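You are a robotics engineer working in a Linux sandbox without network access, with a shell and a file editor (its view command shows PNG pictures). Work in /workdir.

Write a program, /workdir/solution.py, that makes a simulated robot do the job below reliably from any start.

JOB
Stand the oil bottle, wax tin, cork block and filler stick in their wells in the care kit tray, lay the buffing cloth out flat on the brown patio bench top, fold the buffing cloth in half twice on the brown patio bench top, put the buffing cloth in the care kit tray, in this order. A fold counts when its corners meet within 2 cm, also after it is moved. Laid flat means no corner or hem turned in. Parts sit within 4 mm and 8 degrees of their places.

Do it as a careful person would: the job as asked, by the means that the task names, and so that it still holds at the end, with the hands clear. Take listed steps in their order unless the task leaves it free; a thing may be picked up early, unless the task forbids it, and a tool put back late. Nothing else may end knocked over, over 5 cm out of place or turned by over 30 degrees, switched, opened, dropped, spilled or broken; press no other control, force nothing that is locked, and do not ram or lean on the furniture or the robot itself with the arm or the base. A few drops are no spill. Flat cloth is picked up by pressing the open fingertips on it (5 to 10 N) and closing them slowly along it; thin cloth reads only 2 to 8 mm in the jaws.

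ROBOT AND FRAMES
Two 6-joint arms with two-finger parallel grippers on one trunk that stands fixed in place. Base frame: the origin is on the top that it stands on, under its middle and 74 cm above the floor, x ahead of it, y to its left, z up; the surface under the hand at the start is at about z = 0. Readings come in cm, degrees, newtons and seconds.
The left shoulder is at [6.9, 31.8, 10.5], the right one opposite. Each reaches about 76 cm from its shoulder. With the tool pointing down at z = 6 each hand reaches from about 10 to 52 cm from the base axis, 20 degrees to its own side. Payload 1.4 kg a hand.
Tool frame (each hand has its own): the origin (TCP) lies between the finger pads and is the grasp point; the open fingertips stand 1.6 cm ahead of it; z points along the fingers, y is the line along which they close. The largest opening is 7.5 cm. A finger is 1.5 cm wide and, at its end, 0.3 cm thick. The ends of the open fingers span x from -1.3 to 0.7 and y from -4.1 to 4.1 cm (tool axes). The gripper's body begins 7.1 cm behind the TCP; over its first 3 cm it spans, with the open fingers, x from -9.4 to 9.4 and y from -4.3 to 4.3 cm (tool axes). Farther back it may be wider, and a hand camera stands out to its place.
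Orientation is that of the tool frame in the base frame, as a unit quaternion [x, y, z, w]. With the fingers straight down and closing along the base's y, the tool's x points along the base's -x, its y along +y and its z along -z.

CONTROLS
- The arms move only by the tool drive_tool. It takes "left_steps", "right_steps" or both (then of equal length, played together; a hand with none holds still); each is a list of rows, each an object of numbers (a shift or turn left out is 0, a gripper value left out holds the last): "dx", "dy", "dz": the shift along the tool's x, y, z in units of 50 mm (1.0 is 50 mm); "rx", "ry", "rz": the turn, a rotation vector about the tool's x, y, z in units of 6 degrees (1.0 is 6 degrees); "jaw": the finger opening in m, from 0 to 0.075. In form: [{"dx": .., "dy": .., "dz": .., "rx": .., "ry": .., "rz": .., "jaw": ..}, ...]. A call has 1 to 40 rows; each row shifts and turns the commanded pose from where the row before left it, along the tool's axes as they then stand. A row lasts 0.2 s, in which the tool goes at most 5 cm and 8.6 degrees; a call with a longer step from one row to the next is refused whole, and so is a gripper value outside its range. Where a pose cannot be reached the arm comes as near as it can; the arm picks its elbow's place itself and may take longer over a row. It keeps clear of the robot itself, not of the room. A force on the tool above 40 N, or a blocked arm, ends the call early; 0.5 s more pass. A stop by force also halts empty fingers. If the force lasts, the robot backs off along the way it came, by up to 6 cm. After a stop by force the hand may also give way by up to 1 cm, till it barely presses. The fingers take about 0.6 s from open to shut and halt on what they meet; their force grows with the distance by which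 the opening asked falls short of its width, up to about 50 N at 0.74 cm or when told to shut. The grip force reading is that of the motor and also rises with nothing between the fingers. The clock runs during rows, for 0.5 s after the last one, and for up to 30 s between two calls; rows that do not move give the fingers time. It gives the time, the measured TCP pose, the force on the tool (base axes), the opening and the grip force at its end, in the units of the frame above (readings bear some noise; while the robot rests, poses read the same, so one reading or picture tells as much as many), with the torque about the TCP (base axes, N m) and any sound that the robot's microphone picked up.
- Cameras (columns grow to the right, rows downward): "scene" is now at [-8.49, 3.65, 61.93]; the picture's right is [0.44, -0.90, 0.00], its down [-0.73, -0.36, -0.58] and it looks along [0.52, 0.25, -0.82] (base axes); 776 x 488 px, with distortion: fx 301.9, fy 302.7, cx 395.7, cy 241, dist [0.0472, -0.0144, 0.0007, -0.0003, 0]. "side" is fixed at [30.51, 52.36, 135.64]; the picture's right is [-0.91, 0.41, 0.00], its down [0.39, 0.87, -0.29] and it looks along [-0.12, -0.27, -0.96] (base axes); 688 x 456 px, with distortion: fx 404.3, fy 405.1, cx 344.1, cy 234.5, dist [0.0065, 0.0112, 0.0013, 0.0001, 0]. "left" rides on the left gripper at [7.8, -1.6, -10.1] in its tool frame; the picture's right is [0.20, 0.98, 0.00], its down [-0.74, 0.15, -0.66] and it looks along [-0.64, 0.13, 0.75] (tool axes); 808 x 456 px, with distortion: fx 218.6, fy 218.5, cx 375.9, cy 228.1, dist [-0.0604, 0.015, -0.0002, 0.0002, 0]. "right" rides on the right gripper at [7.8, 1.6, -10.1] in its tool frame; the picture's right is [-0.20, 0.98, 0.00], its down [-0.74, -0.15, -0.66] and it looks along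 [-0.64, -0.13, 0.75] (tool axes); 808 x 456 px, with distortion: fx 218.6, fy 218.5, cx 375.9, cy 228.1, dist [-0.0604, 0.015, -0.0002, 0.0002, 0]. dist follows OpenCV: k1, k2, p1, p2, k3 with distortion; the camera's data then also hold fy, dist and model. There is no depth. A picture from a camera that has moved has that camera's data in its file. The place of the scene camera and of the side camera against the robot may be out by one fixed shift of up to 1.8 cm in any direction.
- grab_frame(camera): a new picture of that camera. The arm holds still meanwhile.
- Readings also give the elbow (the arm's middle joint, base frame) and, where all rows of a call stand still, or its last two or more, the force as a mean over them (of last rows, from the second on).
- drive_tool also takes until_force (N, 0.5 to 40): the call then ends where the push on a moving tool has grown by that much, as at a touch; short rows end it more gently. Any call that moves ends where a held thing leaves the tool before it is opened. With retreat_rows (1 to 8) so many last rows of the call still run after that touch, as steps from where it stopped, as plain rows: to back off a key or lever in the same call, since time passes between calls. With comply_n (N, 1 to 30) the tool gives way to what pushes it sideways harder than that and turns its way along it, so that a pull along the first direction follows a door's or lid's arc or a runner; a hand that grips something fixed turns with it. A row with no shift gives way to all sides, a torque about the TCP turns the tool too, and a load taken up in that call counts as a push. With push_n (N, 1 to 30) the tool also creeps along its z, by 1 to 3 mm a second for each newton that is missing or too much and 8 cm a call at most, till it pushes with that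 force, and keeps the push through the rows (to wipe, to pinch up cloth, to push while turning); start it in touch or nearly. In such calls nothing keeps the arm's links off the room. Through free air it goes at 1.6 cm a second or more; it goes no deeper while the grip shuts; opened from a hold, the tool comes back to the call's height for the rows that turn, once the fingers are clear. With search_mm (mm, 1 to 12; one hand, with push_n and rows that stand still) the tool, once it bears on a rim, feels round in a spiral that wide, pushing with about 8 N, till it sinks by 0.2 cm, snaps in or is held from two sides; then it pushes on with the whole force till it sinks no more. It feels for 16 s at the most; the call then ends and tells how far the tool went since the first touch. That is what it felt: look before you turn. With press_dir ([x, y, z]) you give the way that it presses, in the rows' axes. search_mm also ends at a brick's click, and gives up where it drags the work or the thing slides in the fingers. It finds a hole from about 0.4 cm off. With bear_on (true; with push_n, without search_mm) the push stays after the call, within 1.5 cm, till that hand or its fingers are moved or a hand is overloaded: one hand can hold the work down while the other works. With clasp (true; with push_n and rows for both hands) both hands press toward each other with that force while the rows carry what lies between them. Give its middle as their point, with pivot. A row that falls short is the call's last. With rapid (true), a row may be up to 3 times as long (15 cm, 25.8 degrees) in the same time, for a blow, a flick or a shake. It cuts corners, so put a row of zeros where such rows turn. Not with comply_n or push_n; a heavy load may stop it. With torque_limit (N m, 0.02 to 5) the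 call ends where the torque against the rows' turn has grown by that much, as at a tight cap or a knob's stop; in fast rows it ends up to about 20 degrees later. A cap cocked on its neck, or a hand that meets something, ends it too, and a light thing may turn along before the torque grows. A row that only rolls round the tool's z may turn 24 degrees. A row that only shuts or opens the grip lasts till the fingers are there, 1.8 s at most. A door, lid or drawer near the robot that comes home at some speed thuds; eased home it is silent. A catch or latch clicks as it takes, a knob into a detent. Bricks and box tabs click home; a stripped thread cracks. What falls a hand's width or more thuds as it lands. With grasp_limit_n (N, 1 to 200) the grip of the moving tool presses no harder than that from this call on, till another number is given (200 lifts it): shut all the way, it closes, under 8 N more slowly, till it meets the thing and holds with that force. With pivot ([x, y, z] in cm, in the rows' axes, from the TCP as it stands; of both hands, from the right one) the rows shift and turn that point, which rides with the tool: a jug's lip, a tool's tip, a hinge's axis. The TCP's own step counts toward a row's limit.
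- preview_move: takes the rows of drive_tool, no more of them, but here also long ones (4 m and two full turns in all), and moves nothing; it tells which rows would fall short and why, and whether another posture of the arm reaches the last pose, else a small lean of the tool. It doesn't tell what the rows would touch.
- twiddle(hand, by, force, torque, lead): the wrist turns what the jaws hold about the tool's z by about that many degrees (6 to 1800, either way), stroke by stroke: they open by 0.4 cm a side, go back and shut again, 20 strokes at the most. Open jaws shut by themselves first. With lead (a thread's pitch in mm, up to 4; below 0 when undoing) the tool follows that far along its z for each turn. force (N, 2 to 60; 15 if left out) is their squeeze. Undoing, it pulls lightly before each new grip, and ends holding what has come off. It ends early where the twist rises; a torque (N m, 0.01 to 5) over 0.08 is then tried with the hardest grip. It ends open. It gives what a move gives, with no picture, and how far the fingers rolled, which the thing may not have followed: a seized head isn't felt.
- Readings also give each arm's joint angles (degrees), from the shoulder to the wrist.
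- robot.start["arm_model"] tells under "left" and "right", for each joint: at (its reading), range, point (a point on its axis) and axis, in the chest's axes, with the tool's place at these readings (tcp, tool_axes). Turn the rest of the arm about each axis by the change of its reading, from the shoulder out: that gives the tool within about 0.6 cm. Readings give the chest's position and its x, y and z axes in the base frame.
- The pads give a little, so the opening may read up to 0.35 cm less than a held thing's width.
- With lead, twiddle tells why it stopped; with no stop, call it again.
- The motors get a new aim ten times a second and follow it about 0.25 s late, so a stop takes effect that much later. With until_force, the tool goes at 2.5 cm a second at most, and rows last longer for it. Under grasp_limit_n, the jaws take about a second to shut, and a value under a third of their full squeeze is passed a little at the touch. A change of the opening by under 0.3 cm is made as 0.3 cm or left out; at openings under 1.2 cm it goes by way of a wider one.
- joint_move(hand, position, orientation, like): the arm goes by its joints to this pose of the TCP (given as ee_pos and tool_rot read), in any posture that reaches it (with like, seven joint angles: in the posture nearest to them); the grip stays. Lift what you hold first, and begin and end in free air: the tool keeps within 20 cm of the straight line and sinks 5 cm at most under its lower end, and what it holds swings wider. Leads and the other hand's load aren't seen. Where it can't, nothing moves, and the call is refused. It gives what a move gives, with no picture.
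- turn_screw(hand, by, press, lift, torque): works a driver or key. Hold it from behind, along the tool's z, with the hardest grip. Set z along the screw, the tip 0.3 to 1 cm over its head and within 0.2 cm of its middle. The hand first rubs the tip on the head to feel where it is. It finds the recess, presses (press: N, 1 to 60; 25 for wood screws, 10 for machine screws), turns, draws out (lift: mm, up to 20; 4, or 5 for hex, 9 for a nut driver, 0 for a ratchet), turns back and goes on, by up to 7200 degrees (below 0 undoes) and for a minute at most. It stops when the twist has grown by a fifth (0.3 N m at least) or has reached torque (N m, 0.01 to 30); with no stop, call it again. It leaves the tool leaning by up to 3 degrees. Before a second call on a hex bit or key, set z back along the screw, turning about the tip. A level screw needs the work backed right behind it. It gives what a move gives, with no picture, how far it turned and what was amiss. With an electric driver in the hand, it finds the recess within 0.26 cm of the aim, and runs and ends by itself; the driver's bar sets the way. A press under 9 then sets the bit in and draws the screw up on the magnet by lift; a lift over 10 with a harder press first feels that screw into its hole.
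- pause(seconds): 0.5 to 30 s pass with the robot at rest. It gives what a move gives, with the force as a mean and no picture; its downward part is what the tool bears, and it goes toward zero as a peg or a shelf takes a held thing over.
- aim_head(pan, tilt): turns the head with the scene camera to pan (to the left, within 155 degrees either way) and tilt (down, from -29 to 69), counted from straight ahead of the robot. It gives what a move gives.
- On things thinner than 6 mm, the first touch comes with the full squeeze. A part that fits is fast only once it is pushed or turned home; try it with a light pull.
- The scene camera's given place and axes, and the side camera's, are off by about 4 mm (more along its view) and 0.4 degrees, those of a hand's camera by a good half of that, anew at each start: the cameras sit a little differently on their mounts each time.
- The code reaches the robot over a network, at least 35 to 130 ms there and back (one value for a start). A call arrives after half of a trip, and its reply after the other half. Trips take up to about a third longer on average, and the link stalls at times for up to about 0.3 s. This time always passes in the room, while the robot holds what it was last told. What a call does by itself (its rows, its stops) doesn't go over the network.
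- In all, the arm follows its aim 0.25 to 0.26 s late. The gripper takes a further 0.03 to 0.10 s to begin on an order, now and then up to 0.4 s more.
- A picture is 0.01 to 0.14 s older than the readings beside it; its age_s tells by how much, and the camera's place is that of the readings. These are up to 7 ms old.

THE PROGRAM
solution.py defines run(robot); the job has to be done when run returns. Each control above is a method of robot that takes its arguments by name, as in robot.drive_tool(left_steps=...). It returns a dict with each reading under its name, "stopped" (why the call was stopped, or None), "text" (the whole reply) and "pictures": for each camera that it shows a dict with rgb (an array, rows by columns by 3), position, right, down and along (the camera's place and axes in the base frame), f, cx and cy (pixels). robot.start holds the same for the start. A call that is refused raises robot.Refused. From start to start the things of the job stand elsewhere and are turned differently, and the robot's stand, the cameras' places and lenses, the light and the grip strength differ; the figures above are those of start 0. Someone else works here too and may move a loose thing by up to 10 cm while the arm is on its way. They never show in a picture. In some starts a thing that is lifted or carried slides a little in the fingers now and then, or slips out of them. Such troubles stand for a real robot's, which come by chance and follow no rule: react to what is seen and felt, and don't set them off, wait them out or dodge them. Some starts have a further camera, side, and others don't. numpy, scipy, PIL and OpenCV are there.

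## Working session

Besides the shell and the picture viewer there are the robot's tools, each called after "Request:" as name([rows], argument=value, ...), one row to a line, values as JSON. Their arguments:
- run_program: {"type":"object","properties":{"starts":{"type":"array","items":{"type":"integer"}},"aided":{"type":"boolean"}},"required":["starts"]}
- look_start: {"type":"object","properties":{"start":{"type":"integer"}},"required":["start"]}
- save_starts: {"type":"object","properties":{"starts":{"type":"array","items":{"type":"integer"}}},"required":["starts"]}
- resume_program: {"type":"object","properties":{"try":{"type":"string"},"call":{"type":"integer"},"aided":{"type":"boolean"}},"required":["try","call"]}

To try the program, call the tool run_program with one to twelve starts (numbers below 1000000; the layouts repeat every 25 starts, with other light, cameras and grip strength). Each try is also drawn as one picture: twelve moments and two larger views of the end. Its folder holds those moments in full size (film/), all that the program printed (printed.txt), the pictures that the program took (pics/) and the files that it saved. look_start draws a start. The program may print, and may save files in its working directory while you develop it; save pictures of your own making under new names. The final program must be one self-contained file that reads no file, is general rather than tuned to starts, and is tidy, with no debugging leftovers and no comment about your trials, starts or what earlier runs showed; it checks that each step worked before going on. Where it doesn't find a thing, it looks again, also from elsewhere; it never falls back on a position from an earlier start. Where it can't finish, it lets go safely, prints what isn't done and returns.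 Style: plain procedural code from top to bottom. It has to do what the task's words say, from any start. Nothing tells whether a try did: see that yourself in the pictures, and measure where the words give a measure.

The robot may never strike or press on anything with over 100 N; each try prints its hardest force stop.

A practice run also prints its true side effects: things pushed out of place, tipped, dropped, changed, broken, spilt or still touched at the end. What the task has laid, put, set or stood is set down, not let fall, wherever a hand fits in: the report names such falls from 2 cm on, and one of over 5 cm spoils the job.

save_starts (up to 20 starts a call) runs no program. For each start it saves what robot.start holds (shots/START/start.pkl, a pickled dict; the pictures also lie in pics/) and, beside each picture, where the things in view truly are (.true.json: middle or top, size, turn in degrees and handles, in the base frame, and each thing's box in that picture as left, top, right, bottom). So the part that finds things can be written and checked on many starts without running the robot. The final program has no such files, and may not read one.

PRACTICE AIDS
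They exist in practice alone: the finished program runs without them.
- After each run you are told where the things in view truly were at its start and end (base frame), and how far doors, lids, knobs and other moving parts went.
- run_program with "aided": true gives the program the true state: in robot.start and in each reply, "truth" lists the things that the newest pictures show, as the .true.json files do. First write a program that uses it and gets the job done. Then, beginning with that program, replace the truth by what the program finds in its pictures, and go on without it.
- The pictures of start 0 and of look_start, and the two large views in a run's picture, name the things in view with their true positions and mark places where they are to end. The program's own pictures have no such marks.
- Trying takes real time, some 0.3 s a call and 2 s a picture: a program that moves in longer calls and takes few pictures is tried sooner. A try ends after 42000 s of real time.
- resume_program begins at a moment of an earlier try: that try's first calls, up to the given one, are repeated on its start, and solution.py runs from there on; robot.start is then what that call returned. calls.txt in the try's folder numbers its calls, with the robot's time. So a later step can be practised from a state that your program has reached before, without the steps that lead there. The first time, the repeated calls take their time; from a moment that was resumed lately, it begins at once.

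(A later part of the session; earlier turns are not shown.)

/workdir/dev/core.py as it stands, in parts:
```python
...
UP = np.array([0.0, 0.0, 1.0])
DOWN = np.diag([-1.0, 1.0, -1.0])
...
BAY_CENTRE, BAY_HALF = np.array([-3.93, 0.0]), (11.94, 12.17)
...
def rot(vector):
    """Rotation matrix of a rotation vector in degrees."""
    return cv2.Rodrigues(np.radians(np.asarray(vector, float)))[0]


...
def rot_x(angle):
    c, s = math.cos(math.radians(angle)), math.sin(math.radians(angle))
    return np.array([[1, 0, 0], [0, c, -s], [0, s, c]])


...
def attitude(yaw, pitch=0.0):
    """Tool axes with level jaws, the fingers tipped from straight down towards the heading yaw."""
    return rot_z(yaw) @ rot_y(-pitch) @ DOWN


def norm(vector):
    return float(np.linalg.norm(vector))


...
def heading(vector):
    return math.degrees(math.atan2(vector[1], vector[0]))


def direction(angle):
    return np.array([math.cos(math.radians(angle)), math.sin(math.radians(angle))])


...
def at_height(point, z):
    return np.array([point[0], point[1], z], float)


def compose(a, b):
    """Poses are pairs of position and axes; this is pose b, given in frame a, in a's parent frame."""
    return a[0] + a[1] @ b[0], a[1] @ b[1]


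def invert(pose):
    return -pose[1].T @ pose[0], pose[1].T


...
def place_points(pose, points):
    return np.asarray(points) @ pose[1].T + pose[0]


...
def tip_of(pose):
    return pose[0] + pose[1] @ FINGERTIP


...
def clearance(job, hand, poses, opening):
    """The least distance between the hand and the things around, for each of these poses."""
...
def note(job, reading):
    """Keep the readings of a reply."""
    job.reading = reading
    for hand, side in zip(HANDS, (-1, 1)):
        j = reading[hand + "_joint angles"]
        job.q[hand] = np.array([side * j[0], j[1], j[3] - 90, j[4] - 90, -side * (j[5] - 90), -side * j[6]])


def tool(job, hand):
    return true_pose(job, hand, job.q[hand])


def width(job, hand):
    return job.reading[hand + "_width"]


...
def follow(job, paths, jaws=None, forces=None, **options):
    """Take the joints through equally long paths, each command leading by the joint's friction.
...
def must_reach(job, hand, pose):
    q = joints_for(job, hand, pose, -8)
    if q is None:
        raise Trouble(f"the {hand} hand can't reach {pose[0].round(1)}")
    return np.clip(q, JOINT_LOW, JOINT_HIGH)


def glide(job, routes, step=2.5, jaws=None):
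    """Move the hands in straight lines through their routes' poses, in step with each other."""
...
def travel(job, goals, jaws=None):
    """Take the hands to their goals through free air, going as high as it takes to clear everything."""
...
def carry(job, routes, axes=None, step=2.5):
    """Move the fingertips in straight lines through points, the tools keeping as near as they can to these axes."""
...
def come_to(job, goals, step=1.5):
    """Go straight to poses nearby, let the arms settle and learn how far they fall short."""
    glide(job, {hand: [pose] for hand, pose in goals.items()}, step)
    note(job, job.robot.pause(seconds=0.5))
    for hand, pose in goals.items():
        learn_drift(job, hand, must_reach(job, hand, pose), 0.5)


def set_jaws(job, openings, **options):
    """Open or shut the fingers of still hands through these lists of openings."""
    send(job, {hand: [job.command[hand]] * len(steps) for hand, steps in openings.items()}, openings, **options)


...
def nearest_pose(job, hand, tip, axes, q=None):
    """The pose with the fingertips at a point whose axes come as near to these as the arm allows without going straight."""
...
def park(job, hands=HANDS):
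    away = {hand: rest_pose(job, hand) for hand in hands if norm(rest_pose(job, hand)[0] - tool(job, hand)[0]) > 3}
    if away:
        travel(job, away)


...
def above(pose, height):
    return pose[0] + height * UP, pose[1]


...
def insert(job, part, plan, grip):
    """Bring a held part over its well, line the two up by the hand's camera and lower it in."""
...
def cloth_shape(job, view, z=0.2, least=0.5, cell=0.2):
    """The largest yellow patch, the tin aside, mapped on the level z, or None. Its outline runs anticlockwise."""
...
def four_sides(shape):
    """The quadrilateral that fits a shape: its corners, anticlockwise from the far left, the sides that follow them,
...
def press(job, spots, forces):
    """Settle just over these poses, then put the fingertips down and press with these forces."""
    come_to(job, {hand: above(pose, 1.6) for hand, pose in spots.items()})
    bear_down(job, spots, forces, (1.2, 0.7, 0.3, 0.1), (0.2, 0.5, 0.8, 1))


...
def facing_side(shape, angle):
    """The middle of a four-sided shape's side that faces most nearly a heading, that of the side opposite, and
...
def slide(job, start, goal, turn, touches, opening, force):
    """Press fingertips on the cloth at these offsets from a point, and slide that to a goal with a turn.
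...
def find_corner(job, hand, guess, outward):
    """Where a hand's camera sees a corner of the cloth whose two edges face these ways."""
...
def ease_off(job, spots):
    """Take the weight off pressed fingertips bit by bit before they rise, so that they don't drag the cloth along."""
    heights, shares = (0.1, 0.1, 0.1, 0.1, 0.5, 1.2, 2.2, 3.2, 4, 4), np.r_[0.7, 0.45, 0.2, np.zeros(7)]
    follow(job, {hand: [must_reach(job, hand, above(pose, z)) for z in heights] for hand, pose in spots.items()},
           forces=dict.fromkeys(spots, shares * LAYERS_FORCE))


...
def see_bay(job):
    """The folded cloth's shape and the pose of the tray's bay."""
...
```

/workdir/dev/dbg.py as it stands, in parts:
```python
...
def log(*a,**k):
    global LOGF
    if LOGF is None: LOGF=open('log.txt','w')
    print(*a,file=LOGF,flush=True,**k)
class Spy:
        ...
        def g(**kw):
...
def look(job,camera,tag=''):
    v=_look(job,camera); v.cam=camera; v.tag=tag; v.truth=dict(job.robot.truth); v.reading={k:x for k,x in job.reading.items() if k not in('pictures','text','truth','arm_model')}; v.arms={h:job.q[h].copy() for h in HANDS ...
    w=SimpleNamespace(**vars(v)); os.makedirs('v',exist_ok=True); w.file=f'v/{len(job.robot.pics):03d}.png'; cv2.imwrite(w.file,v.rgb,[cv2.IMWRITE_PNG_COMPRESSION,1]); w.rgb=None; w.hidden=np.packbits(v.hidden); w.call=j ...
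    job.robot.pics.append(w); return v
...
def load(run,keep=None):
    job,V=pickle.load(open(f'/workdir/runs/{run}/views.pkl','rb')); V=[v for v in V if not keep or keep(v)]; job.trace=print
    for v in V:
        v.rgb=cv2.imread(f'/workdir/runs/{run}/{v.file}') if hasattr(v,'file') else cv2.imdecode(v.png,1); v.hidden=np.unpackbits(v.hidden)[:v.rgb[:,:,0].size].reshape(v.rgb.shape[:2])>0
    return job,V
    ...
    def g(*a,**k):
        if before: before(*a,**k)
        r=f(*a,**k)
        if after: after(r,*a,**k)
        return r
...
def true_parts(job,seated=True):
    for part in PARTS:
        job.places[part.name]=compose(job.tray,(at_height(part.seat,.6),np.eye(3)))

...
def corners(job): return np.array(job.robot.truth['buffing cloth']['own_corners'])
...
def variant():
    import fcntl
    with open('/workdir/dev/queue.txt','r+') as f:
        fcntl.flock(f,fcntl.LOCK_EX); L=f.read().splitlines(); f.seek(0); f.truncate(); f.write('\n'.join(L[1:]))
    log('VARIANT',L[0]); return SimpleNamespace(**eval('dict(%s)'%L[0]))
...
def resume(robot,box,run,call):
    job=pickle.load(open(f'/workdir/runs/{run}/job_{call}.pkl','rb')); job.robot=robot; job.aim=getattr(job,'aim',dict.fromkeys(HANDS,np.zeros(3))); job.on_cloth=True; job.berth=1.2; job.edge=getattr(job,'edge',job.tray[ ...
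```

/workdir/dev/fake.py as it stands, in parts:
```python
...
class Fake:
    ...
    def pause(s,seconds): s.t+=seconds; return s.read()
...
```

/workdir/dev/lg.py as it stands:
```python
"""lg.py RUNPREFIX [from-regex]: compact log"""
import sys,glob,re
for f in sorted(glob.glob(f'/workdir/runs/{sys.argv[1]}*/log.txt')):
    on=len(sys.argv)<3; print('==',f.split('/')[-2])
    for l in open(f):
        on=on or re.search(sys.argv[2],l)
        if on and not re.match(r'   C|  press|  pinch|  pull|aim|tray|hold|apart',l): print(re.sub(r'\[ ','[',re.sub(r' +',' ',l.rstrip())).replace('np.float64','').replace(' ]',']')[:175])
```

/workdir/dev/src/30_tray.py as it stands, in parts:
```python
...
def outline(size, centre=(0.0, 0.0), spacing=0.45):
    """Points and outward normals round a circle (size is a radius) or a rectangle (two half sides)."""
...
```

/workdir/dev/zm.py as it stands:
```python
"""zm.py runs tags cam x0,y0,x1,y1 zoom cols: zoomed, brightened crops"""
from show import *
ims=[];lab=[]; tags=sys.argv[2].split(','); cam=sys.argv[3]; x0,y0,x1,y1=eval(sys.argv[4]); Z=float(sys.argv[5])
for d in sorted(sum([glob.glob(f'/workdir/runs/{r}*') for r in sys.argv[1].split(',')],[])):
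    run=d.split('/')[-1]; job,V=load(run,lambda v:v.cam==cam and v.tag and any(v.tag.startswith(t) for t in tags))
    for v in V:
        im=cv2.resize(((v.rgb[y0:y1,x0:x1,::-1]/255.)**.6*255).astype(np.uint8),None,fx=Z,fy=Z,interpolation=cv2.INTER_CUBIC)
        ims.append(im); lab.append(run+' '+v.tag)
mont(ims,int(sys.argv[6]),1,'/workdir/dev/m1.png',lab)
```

View /workdir/dev/m1.png

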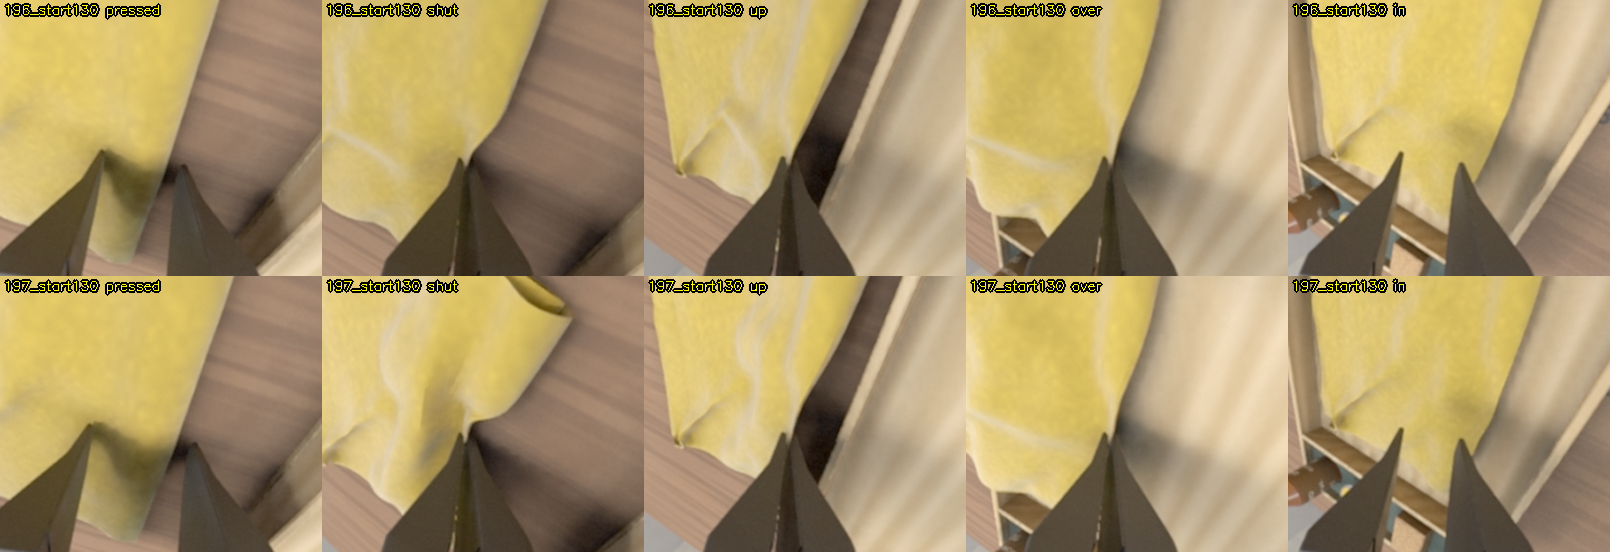

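```bash
cd /workdir/dev; cat > x_s3.py <<'E'
import sys; sys.path.insert(0,'/workdir/dev')
from dbg import *
def go(job,g,fold,angle,bay,see):
    op=g('op',4.5); dip=g('dip',28); n=at_height(direction(angle),0); t=at_height(direction(angle+90),0); f=at_height(fold,0)
    def low(depth,z,w=op):
        A=B=rot((90-dip)*t)@attitude(angle-90)
        for _ in range(2): p=nearest_pose(job,'left',f-depth*n+z*UP-(w/2+.3)*B[:,1],A,job.q['left']); B=p[1]
        return p
    pin={'right':nearest_pose(job,'right',f-g('pin',6.5)*n+.4*UP,attitude(angle,25))}; job.berth=-3
    log('pin',pin['right'][1].round(2).tolist(),must_reach(job,'right',pin['right']),'low',low(0,0)[1].round(2).tolist(),must_reach(job,'left',low(0,0)),clearance(job,'left',[low(-3,0),low(0,0)],op),clearance(job,'left',[low(2.5,.8,0)],0))
    travel(job,{'left':low(-3,3.5),'right':above(pin['right'],3)},{'left':op,'right':7.5}); note(job,job.robot.pause(seconds=.5))
    if g('look',1): f=f+(find_corner(job,'left',f+8.7*t,(n,t))-f)@n*n
    press(job,pin,{'right':4.})
    come_to(job,{'left':low(-2.4,1)}); glide(job,{'left':[low(-1.6,-.5)]},.6); see('down',f)
    glide(job,{'left':[low(1,-.4)]},.5); see('nose',f)
    d=g('d',3.); glide(job,{'left':[low(d,-.1)]},.5); see('deep',f)
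    ease_off(job,pin); S=np.linspace(0,1,7)[1:]
    follow(job,{'left':[must_reach(job,'left',low(d,.2+.8*k,op*(1-k))) for k in S]},{'left':np.maximum(op*(1.16-S),1.3)}); set_jaws(job,{'left':[0]},grasp_limit_n=200); see('shut',f)
    park(job,['right']); A={'left':bay[1]@rot_x(-g('tilt',45))@DOWN}
    (x,y,_),wall=place_points(invert(bay),tip_of(tool(job,'left'))),-12.8
    carry(job,{'left':place_points(bay,[(x,y+3,3),(0,wall-3,5.5)])},A,2); see('up',f)
    carry(job,{'left':place_points(bay,[(0,wall+4,5.5),(0,wall+9,3.5)])},A,2); see('over',f)
    carry(job,{'left':place_points(bay,[(0,5.7,2.5),(0,7.,1.8)])},{'left':bay[1]@rot_x(-35)@DOWN},2); see('held',f)
    set_jaws(job,{'left':[2.2]}); carry(job,{'left':place_points(bay,[(0,9.,4.5),(0,9.,9)])},None,1); see('in',f)
@guarded
def run(robot,box):
    v=variant(); g=lambda k,d:getattr(v,k,d); job=resume(robot,box,g('run','195_start130'),g('call',70))
    shape,bay=see_bay(job); fold,hems,angle=facing_side(shape,90); o=np.argsort(corners(job)[:,2])
    slide(job,(fold+hems)/2,np.array([bay[0][0],-25.]),90-angle,{'right':np.zeros(2)},7.5,6.)
    shape,bay=see_bay(job); fold,hems,angle=facing_side(shape,90)
    def see(tag,f): look(job,'left',tag); C=corners(job); log(tag,(tip_of(tool(job,'left'))-f).round(2),'w',width(job,'left'),job.reading['left_force'],'B',C[o[0]],*((C[o]-C[o[0]])[1:]).round(1),'MAX %.1f'%max(norm(a-b) for a in C for b in C))
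    go(job,g,fold,angle,bay,see)
E
cat > t141.py <<'E'
from fake import *
import x_s3; x_s3.log=print
for tray in ((32.5,12),(27.5,12),(32.5,22)):
    job=pickle.load(open('../runs/195_start130/job_70.pkl','rb')); job.trace=print; job.hook=lambda *a:None; F=Fake(job); job.tray=(np.array([*tray,0.]),job.tray[1]); true_parts(job)
    bay=compose(job.tray,(at_height(BAY_CENTRE,0),np.eye(3)))
    def see(tag,f): R=np.vstack(F.rows); F.rows=[]; print(tag,'gap,clL,clR',R[:,6:9].min(0).round(1),'tilt',R[-1,9].round(),job.q['left'].round())
    x_s3.go(job,lambda k,d:dict(look=0).get(k,d),np.array([29,-16.]),90,bay,see)
E
python3 t141.py
```

```text
pin [[-0.0, -1.0, 0.0], [-0.91, 0.0, 0.42], [-0.42, 0.0, -0.91]] [ 11.98  -6.7   43.94 -44.5   25.18  73.45] low [[-1.0, -0.0, -0.0], [0.0, 0.47, -0.88], [0.0, -0.88, -0.47]] [ -48.78   31.12   26.94 -113.86  -36.23   70.8 ] [0.89 1.27] [0.91]
  press {'right': 4.0} (array([-0.7, -0.4, -0.5]), [0, 0, 0])
down gap,clL,clR [3.1 0.8 3.6] tilt 62.0 [ -47.   30.   30. -115.  -37.   70.]
nose gap,clL,clR [0.7 0.8 3.6] tilt 62.0 [ -50.   33.   25. -114.  -35.   71.]
deep gap,clL,clR [-1.2  0.9  3.6] tilt 62.0 [ -51.   35.   21. -113.  -34.   73.]
shut gap,clL,clR [-1.2  1.1  2.9] tilt 62.0 [ -51.   35.   23. -115.  -35.   72.]
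up gap,clL,clR [1.7 1.1 8.4] tilt 45.0 [-38.  10.  31. -73. -35.  50.]
over gap,clL,clR [29.6  1.6 13.9] tilt 45.0 [-17.   4.  41. -62. -43.  26.]
held gap,clL,clR [40.2  1.8 13.9] tilt 35.0 [  0.   5.  38. -44. -35.   2.]
in gap,clL,clR [46.5  0.8 13.9] tilt 35.0 [  5.   1.  25. -24. -35.  -3.]
pin [[-0.0, -1.0, 0.0], [-0.91, 0.0, 0.42], [-0.42, 0.0, -0.91]] [ 11.98  -6.7   43.94 -44.5   25.18  73.45] low [[-1.0, -0.0, -0.0], [0.0, 0.47, -0.88], [0.0, -0.88, -0.47]] [ -48.78   31.12   26.94 -113.86  -36.23   70.8 ] [0.16 0.35] [0.91]
  press {'right': 4.0} (array([-0.7, -0.4, -0.5]), [0, 0, 0])
down gap,clL,clR [3.1 0.2 3.6] tilt 62.0 [ -47.   30.   30. -115.  -37.   70.]
nose gap,clL,clR [0.7 0.3 3.6] tilt 62.0 [ -50.   33.   25. -114.  -35.   71.]
deep gap,clL,clR [-1.2  0.8  3.6] tilt 62.0 [ -51.   35.   21. -113.  -34.   73.]
shut gap,clL,clR [-1.2  1.1  2.9] tilt 62.0 [ -51.   35.   23. -115.  -35.   72.]
up gap,clL,clR [1.7 0.6 8.4] tilt 45.0 [-43.   1.  41. -78. -31.  56.]
over gap,clL,clR [27.1  1.6 13.9] tilt 44.0 [-21.  -5.  50. -62. -42.  29.]
held gap,clL,clR [38.3  1.5 13.9] tilt 35.0 [  0.  -6.  49. -44. -35.   2.]
in gap,clL,clR [45.9  0.8 13.9] tilt 35.0 [  6. -10.  35. -22. -35.  -4.]
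pin [[-0.0, -1.0, 0.0], [-0.91, 0.0, 0.42], [-0.42, 0.0, -0.91]] [ 11.98  -6.7   43.94 -44.5   25.18  73.45] low [[-1.0, -0.0, -0.0], [0.0, 0.47, -0.88], [0.0, -0.88, -0.47]] [ -48.78   31.12   26.94 -113.86  -36.23   70.8 ] [1.27 1.27] [0.91]
  press {'right': 4.0} (array([-0.7, -0.4, -0.5]), [0, 0, 0])
down gap,clL,clR [3.1 0.8 3.6] tilt 62.0 [ -47.   30.   30. -115.  -37.   70.]
nose gap,clL,clR [0.7 0.8 3.6] tilt 62.0 [ -50.   33.   25. -114.  -35.   71.]
deep gap,clL,clR [-1.2  0.9  3.6] tilt 62.0 [ -51.   35.   21. -113.  -34.   73.]
shut gap,clL,clR [-1.2  1.1  2.9] tilt 62.0 [ -51.   35.   23. -115.  -35.   72.]
up gap,clL,clR [1.7 1.1 8.4] tilt 45.0 [-21.   2.  38. -61. -42.  31.]
over gap,clL,clR [38.2  1.6 13.9] tilt 45.0 [  4.   7.  38. -41. -45.  -3.]
held gap,clL,clR [47.3  1.8 13.9] tilt 35.0 [ 21.  13.  30. -29. -32. -22.]
in gap,clL,clR [50.7  0.8 13.9] tilt 35.0 [ 24.  10.  16. -11. -31. -26.]
```

```bash
cd /workdir/dev; cp x_s3.py ../solution.py; printf "op=4.5" > queue.txt
```

```text
(no output)
```

Request:
resume_program(try="195_start130", call=436, aided=true)

```text
start 130: the program ran to its end; ended at 880 s after 37 calls; force stops 0; side effects: none; picture: runs/198_start130/film.png
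truly, at the start (base frame, cm): worktop oil bottle middle [50.2, 34.7, 5.2], turned 119.0 degrees; wax tin middle [39.8, -10.5, 1.9], turned -20.0 degrees; cork block middle [54.2, 0.0, 1.9], turned 137.0 degrees; filler stick middle [59.3, 22.9, 3.4], turned 0.0 degrees; buffing cloth middle [9.4, 66.1, 2.1], its own corners [[22.5, 68.5, 0.4], [10.2, 70.7, 0.1], [-3.1, 69.0, 0.1], [5.3, 56.1, 0.1]], 20% lying open; brown patio bench top top [27.0, -15.0, 0.0], turned -90.0 degrees; care kit tray top [28.6, 17.0, 0.6], turned -90.0 degrees; care kit tray middle [32.5, 17.0, 1.8], turned 90.0 degrees
truly, at the end (base frame, cm): worktop oil bottle middle [44.7, 8.1, 5.8], turned 55.0 degrees; wax tin middle [44.5, 14.8, 2.5], turned -19.0 degrees; cork block middle [44.6, 21.9, 2.5], turned -90.0 degrees; filler stick middle [44.7, 26.8, 4.0], turned -13.0 degrees; buffing cloth middle [29.1, 17.8, 1.0], its own corners [[20.8, 9.5, 1.1], [20.6, 9.4, 0.9], [20.3, 9.4, 0.7], [22.3, 9.6, 1.3]], 25% lying open; brown patio bench top top [27.0, -15.0, 0.0], turned -90.0 degrees; care kit tray top [28.6, 17.0, 0.6], turned -90.0 degrees; care kit tray middle [32.5, 17.0, 1.8], turned 90.0 degrees; care kit carton middle [4.5, -61.0, 5.5], turned 96.0 degrees
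```

```bash
cd /workdir/dev; python3 lg.py 198; python3 zm.py 198 down,nose,deep,shut,up,over,held,in left 230,60,510,340 1.4 4
```

```text
== 198_start130
VARIANT op=4.5
@0 stow call 1 t 815 open 0.26 cover 0.25 sides [17.1 17.3 17. 16.8] gaps [0.1 0.3 0.3 0.1] pairs [0.4 0.7 1.1 1.5 1.8 2.3] w [1.63, 7.46]
@1 stow call 9 t 835 open 0.26 cover 0.24 sides [17.3 17.3 16.9 17.] gaps [0.2 0.5 0.3 0.1] pairs [0.5 0.7 1.2 1.6 2. 2.5] w [1.63, 7.46]
pin [[-0.01, -1.0, 0.0], [-0.91, 0.01, 0.42], [-0.42, 0.0, -0.91]] [12.01 -5.52 42.93 -44.98 25.11 72.7] low [[-1.0, 0.01, -0.01], [0.01, 0.47, -0.88], [0.0, -0.88, -0.47]] [-
 edge 12 edge 0 edge 12 edge 6 corner left [-1.13 -1.08]
down [0.34 0.49 2.29] w 4.53 [-2.0, 7.2, 4.6] B [20.6 -33.3 0.1] [0.3 0.6 0.2] [0.6 0.9 0.4] [2.1 0.9 0.7] MAX 2.4
nose [0.5 -2.21 2.38] w 4.53 [-2.9, 7.3, 2.9] B [20.6 -33.3 0.1] [0.3 0.6 0.2] [0.6 0.9 0.4] [2.1 0.9 0.7] MAX 2.4
deep [0.19 -4.18 2.45] w 4.53 [-3.4, 6.1, 1.8] B [20.6 -33.3 0.1] [0.3 0.6 0.2] [0.6 0.9 0.4] [2.1 0.9 0.7] MAX 2.4
shut [0.06 -3.17 1.1] w 0.79 [-1.3, 0.1, 2.9] B [20.6 -33.4 0.1] [0.4 0.6 0.2] [0.6 0.9 0.4] [2.1 0.9 0.7] MAX 2.4
up [-0.34 17.99 5.2] w 0.42 [5.0, -3.0, -1.1] B [20.4 -11.1 0.1] [0.4 0.5 0.2] [0.6 0.7 0.4] [2.2 0.8 0.7] MAX 2.4
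over [-0.51 30.05 3.12] w 0.42 [0.9, -1.3, 2.3] B [20.1 1.9 0.1] [0.3 0.1 0.3] [0.6 -0.4 0.9] [1.8 -0.4 1.4] MAX 2.3
held [-0.39 40.27 1.8] w 0.43 [2.8, -0.2, -0.2] B [20.3 9.4 0.7] [0.3 0.1 0.2] [0.5 0.2 0.4] [2. 0.2 0.6] MAX 2.1
in [-0.46 42.81 8.72] w 2.23 [1.7, -0.9, -4.3] B [20.3 9.4 0.7] [0.3 0. 0.2] [0.5 0.1 0.4] [2. 0.2 0.6] MAX 2.1
```

View /workdir/dev/m1.png

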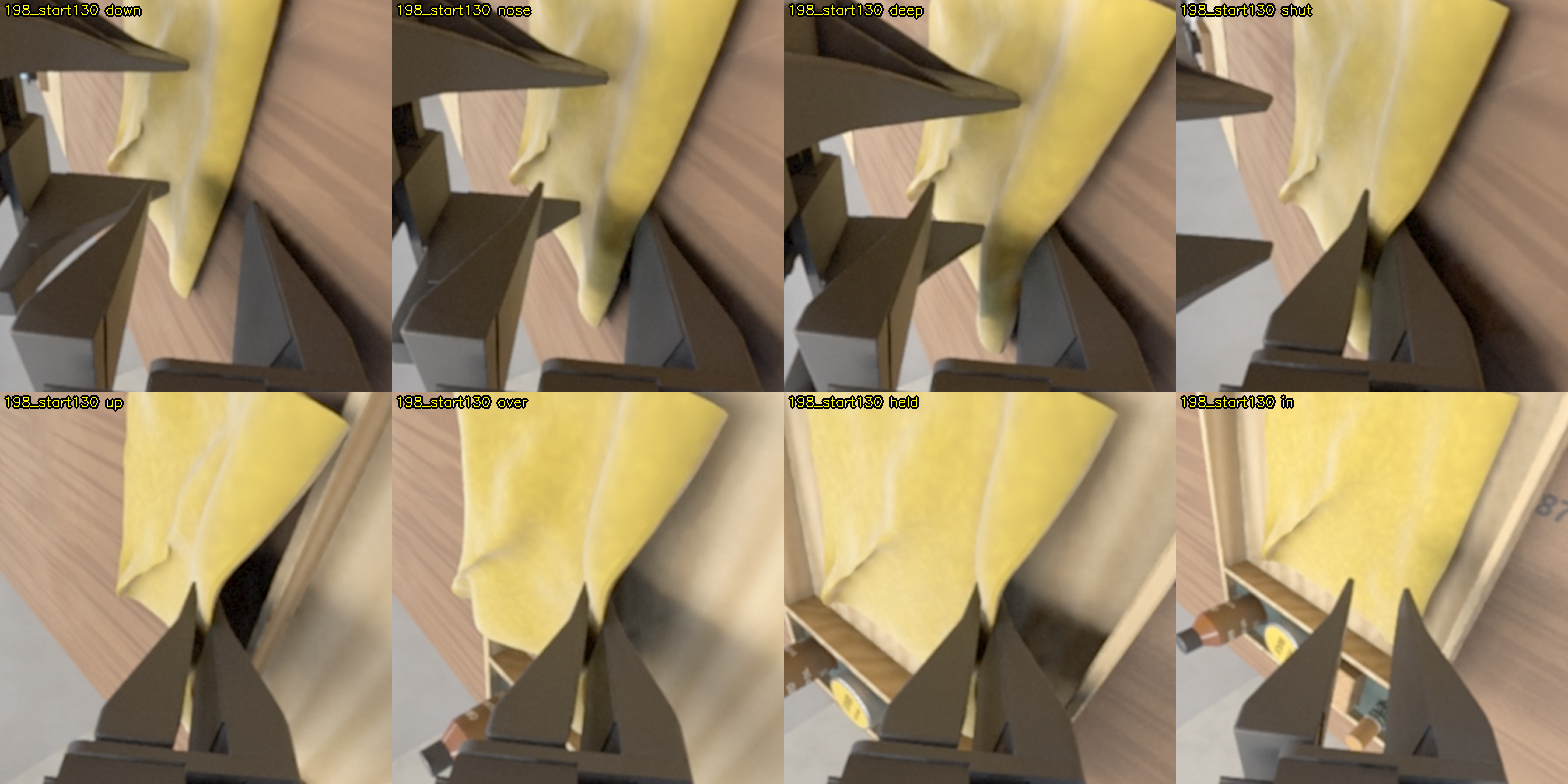

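```bash
cd /workdir/dev; cat src/30_tray.py | sed -n '95,157p'; cat src/50_looking.py; cat > t142.py <<'E'
from dbg import *
job,V=load('195_start130',lambda v:v.cam=='scene'); v=V[-1]; v.hidden[:]=False; s=cloth_shape(job,v,.8,.78); print(job.tray[0],heading(job.tray[1][:,0]),s.outline.min(0),s.outline.max(0),four_sides(s).corners)
E
python3 t142.py
```

```text
    """
    first, change, weights = view.pose, np.zeros(6), 1 / np.repeat(spread, 3)
    for reach in reaches:
        points, normals, signs = edges(view.pose[0])
        found, pixels, across = find_edges(view, image, points, np.cross(normals, UP), normals, signs, reach)
        if len(found) < 30:
            return None

        def misfit(x):
            return np.r_[((project(view, points[found], nudge(first, x)) - pixels) * across).sum(1), x * weights]

        fit = least_squares(misfit, change, loss="cauchy", f_scale=reach / 5, max_nfev=15)
        change, view.pose = fit.x, nudge(first, fit.x)
    agree = np.abs(fit.fun[:-6]) < 0.4 * reaches[-1]
    return SimpleNamespace(view=view, points=points[found][agree], pixels=pixels[agree], across=across[agree],
                           share=agree.sum() / np.count_nonzero((signs != 0) & visible(view, project(view, points))))


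def fit_to_tray(view, tray, spread=(1.0, 2.0), reaches=(10, 7, 5, 3, 2)):
    """Move the view's pose till the tray matches the picture; gives the matches, or None if too few agree."""
    def edges(eye):
        points, normals, signs = tray_edges(place_points(invert(tray), eye))
        return place_points(tray, points), normals @ tray[1].T, signs

    match = fit_view(view, smooth(view, 0.7).mean(2), edges, spread, reaches)
    if not match or len(match.points) < 60 or match.share < 0.5:
        return None
    match.points = place_points(invert(tray), match.points)
    return match


def spot_tray(view):
    """The tray's pose, from its green rack and its edges, or None."""
    ground = grid_points((-10, 80), (-80, 80), 0.5, RACK_TOP)
    image = greenness(view)
    plan = sample(image, project(view, ground), float(np.median(image)))
    patch = grid_points((-14, 14), (-14, 14), 0.5, RACK_TOP)
    guesses = []
    for yaw in range(-180, 180, 4):
        points = patch @ rot_z(yaw) + at_height(RACK_CENTRE, 0)
        pattern = looks_green(points, at_height(RACK_CENTRE, 100)).astype(np.float32)
        near = inside(np.add(RACK_HALF, 1.8), RACK_CENTRE, points)
        scores = cv2.filter2D(plan, -1, (pattern - pattern[near].mean()) * near)
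        guesses.append((scores.max(), yaw, ground.reshape(-1, 3)[scores.argmax()]))
    seen_from = view.pose
    for _, yaw, centre in sorted(guesses, key=lambda guess: -guess[0])[:10]:
        tray = (at_height(centre, 0) - rot_z(yaw) @ at_height(RACK_CENTRE, 0), rot_z(yaw))
        match = fit_to_tray(view, tray, (1.0, 1.0), (6, 4, 3, 2))
        view.pose = seen_from
        if match:
            return tray_in_view(match, tray)
    return None


def tray_in_view(match, tray):
    """The pose on the bench at which the tray explains the matched edges, the camera staying put."""
    def moved(x):
        return nudge(tray, np.array([x[0], x[1], 0, 0, 0, x[2]]))

    def misfit(x):
        return ((project(match.view, place_points(moved(x), match.points)) - match.pixels) * match.across).sum(1)

    return moved(least_squares(misfit, np.zeros(3), loss="soft_l1").x)
# --------------------------------------------------------------------------- looking and calibrating


def look(job, camera):
    """A new picture, with its camera's pose corrected by the calibration."""
    view = make_view(job.robot.grab_frame(camera=camera)["pictures"][camera])
    if camera in HANDS:
        q = inverse(camera, compose(view.given, invert(job.mount[camera])))
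        view.q = job.q[camera] = job.q[camera] if q is None else q
        view.pose = camera_pose(job, camera, view.q)
        hide_hand(view, job.mount[camera], width(job, camera))
    else:
        view.pose = view.given[0] + job.scene_error[:3], view.given[1] @ rot(job.scene_error[3:])
    return view


def look_towards(job, point):
    """A picture of the scene camera with the head turned to a point."""
    offset = at_height(point, 0) - job.head
    aim = np.array([heading(offset), min(65.0, math.degrees(math.atan2(-offset[2], norm(offset[:2]))))])
    if norm(aim - job.reading["head pan, tilt"]) > 4:
        note(job, job.robot.aim_head(pan=float(aim[0]), tilt=float(aim[1])))
    return look(job, "scene")


def calibrate_scene(job, view):
    """Correct the scene camera's pose by a view of it that has been fitted to the tray."""
    job.scene_error = np.r_[view.pose[0] - view.given[0], rotvec(view.given[1].T @ view.pose[1])]


def calibrate_arm(job, hand, match=None):
    """Fit the arm's errors to all its camera's sightings of the tray, this match being the newest."""
    if match:
        keep = slice(None, None, 1 + len(match.points) // 70)
        lens = SimpleNamespace(focal=match.view.focal, centre=match.view.centre, dist=match.view.dist)
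        job.sightings[hand].append((lens, match.view.q, place_points(job.tray, match.points[keep]),
                                    match.pixels[keep], match.across[keep]))
    home = np.array([0.0, 26.0, -16.0, -10.0, 0.0, 0.0])

    def misfit(errors):
        drift = true_pose(job, hand, home, errors)[0] - forward(hand, home)[0]
        return np.concatenate([errors / ERROR_SPREAD, drift / job.drift_spread] + [
            ((project(lens, points, camera_pose(job, hand, q, errors)) - pixels) * across).sum(1) / 1.2
            for lens, q, points, pixels, across in job.sightings[hand]])

    job.errors[hand] = least_squares(misfit, job.errors[hand], loss="soft_l1", f_scale=2, max_nfev=12).x
    return true_pose(job, hand, home)[0] - forward(hand, home)[0]


def sight_tray(job, hand):
    """Take a picture with a hand's camera and, if it shows the tray well, learn from it."""
    view = look(job, hand)
    expected = view.pose
    if not job.sightings[hand]:
        aim_at_rack(view, job.tray, 45, range(-9, 10, 3))
    match = fit_to_tray(view, job.tray)
    if match and len(match.points) > 150:
        calibrate_arm(job, hand, match)
    else:
        view.pose, match = expected, None
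    return view, match


def calibrate(job):
    """Find the tray, and learn from views of it how far the arms' and cameras' readings are out."""
    for point in ((38, 8), (35, -25), (30, 40), (38, 8)):
        view = look_towards(job, point)
        job.tray = spot_tray(view)
        if job.tray:
            break
    else:
        raise Trouble("the tray isn't in sight")
    for hand in HANDS:
        for offset, pitch, side, roll in CALIBRATION_VIEWS[hand]:
            point = job.tray[0] + offset
            pose = point, rot_z(bearing(hand, point)) @ rot_y(-pitch) @ rot_x(side) @ rot_z(roll) @ DOWN
            if reachable(job, hand, pose):
                travel(job, {hand: pose})
                note(job, job.robot.pause(seconds=0.5))
                sight_tray(job, hand)
        park(job, [hand])
        if len(job.sightings[hand]) < 3:
            raise Trouble(f"the {hand} hand's camera doesn't find the tray")
        if hand == "left":
            shift = at_height(calibrate_arm(job, hand), 0)
            job.tray, job.drift_spread = (job.tray[0] - shift, job.tray[1]), 0.25
            job.sightings[hand] = [(lens, q, points - shift, *rest) for lens, q, points, *rest in job.sightings[hand]]
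            job.errors[hand][6:9] -= shift
            view.pose = view.pose[0] - shift, view.pose[1]
            fit_to_tray(view, job.tray, (0.4, 0.5), (4, 3, 2))
            calibrate_scene(job, view)


def begin(robot):
    """The job's state, as the start gives it."""
    start = robot.start
    job = SimpleNamespace(
        robot=robot, q={}, command={hand: read_pose(start, hand) for hand in HANDS}, tray=None, places={}, failed_spots=[],
        head=np.array(start["pictures"]["scene"]["position"], float), scene_error=np.zeros(6), drift_spread=3.0,
        errors={hand: np.zeros(15) for hand in HANDS}, sightings={hand: [] for hand in HANDS},
        aim=dict.fromkeys(HANDS, np.zeros(3)), on_cloth=False, berth=BERTH,
        load=dict.fromkeys(HANDS, np.zeros((0, 3))),
        mount={hand: compose(invert(read_pose(start, hand)), given_pose(start["pictures"][hand])) for hand in HANDS})
    note(job, start)
    return job


def rise_clear(job):
    """Take both hands straight up, then to their rests."""
    routes = {}
    for hand in HANDS:
        position, axes = tool(job, hand)
        routes[hand] = [within_reach(job, hand, (position + rise * UP, axes)) for rise in (2, 5, 8, 12)]
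    glide(job, routes)
    follow(job, joint_paths(job, {hand: [rest_pose(job, hand)] for hand in HANDS}))
[32.96 16.89  0.  ] -0.1361060096876018 [21.   6.4] [41.4 25.6] [[37.12 25.98]
 [20.44 24.2 ]
 [22.44  6.26]
 [40.09  9.27]]
```

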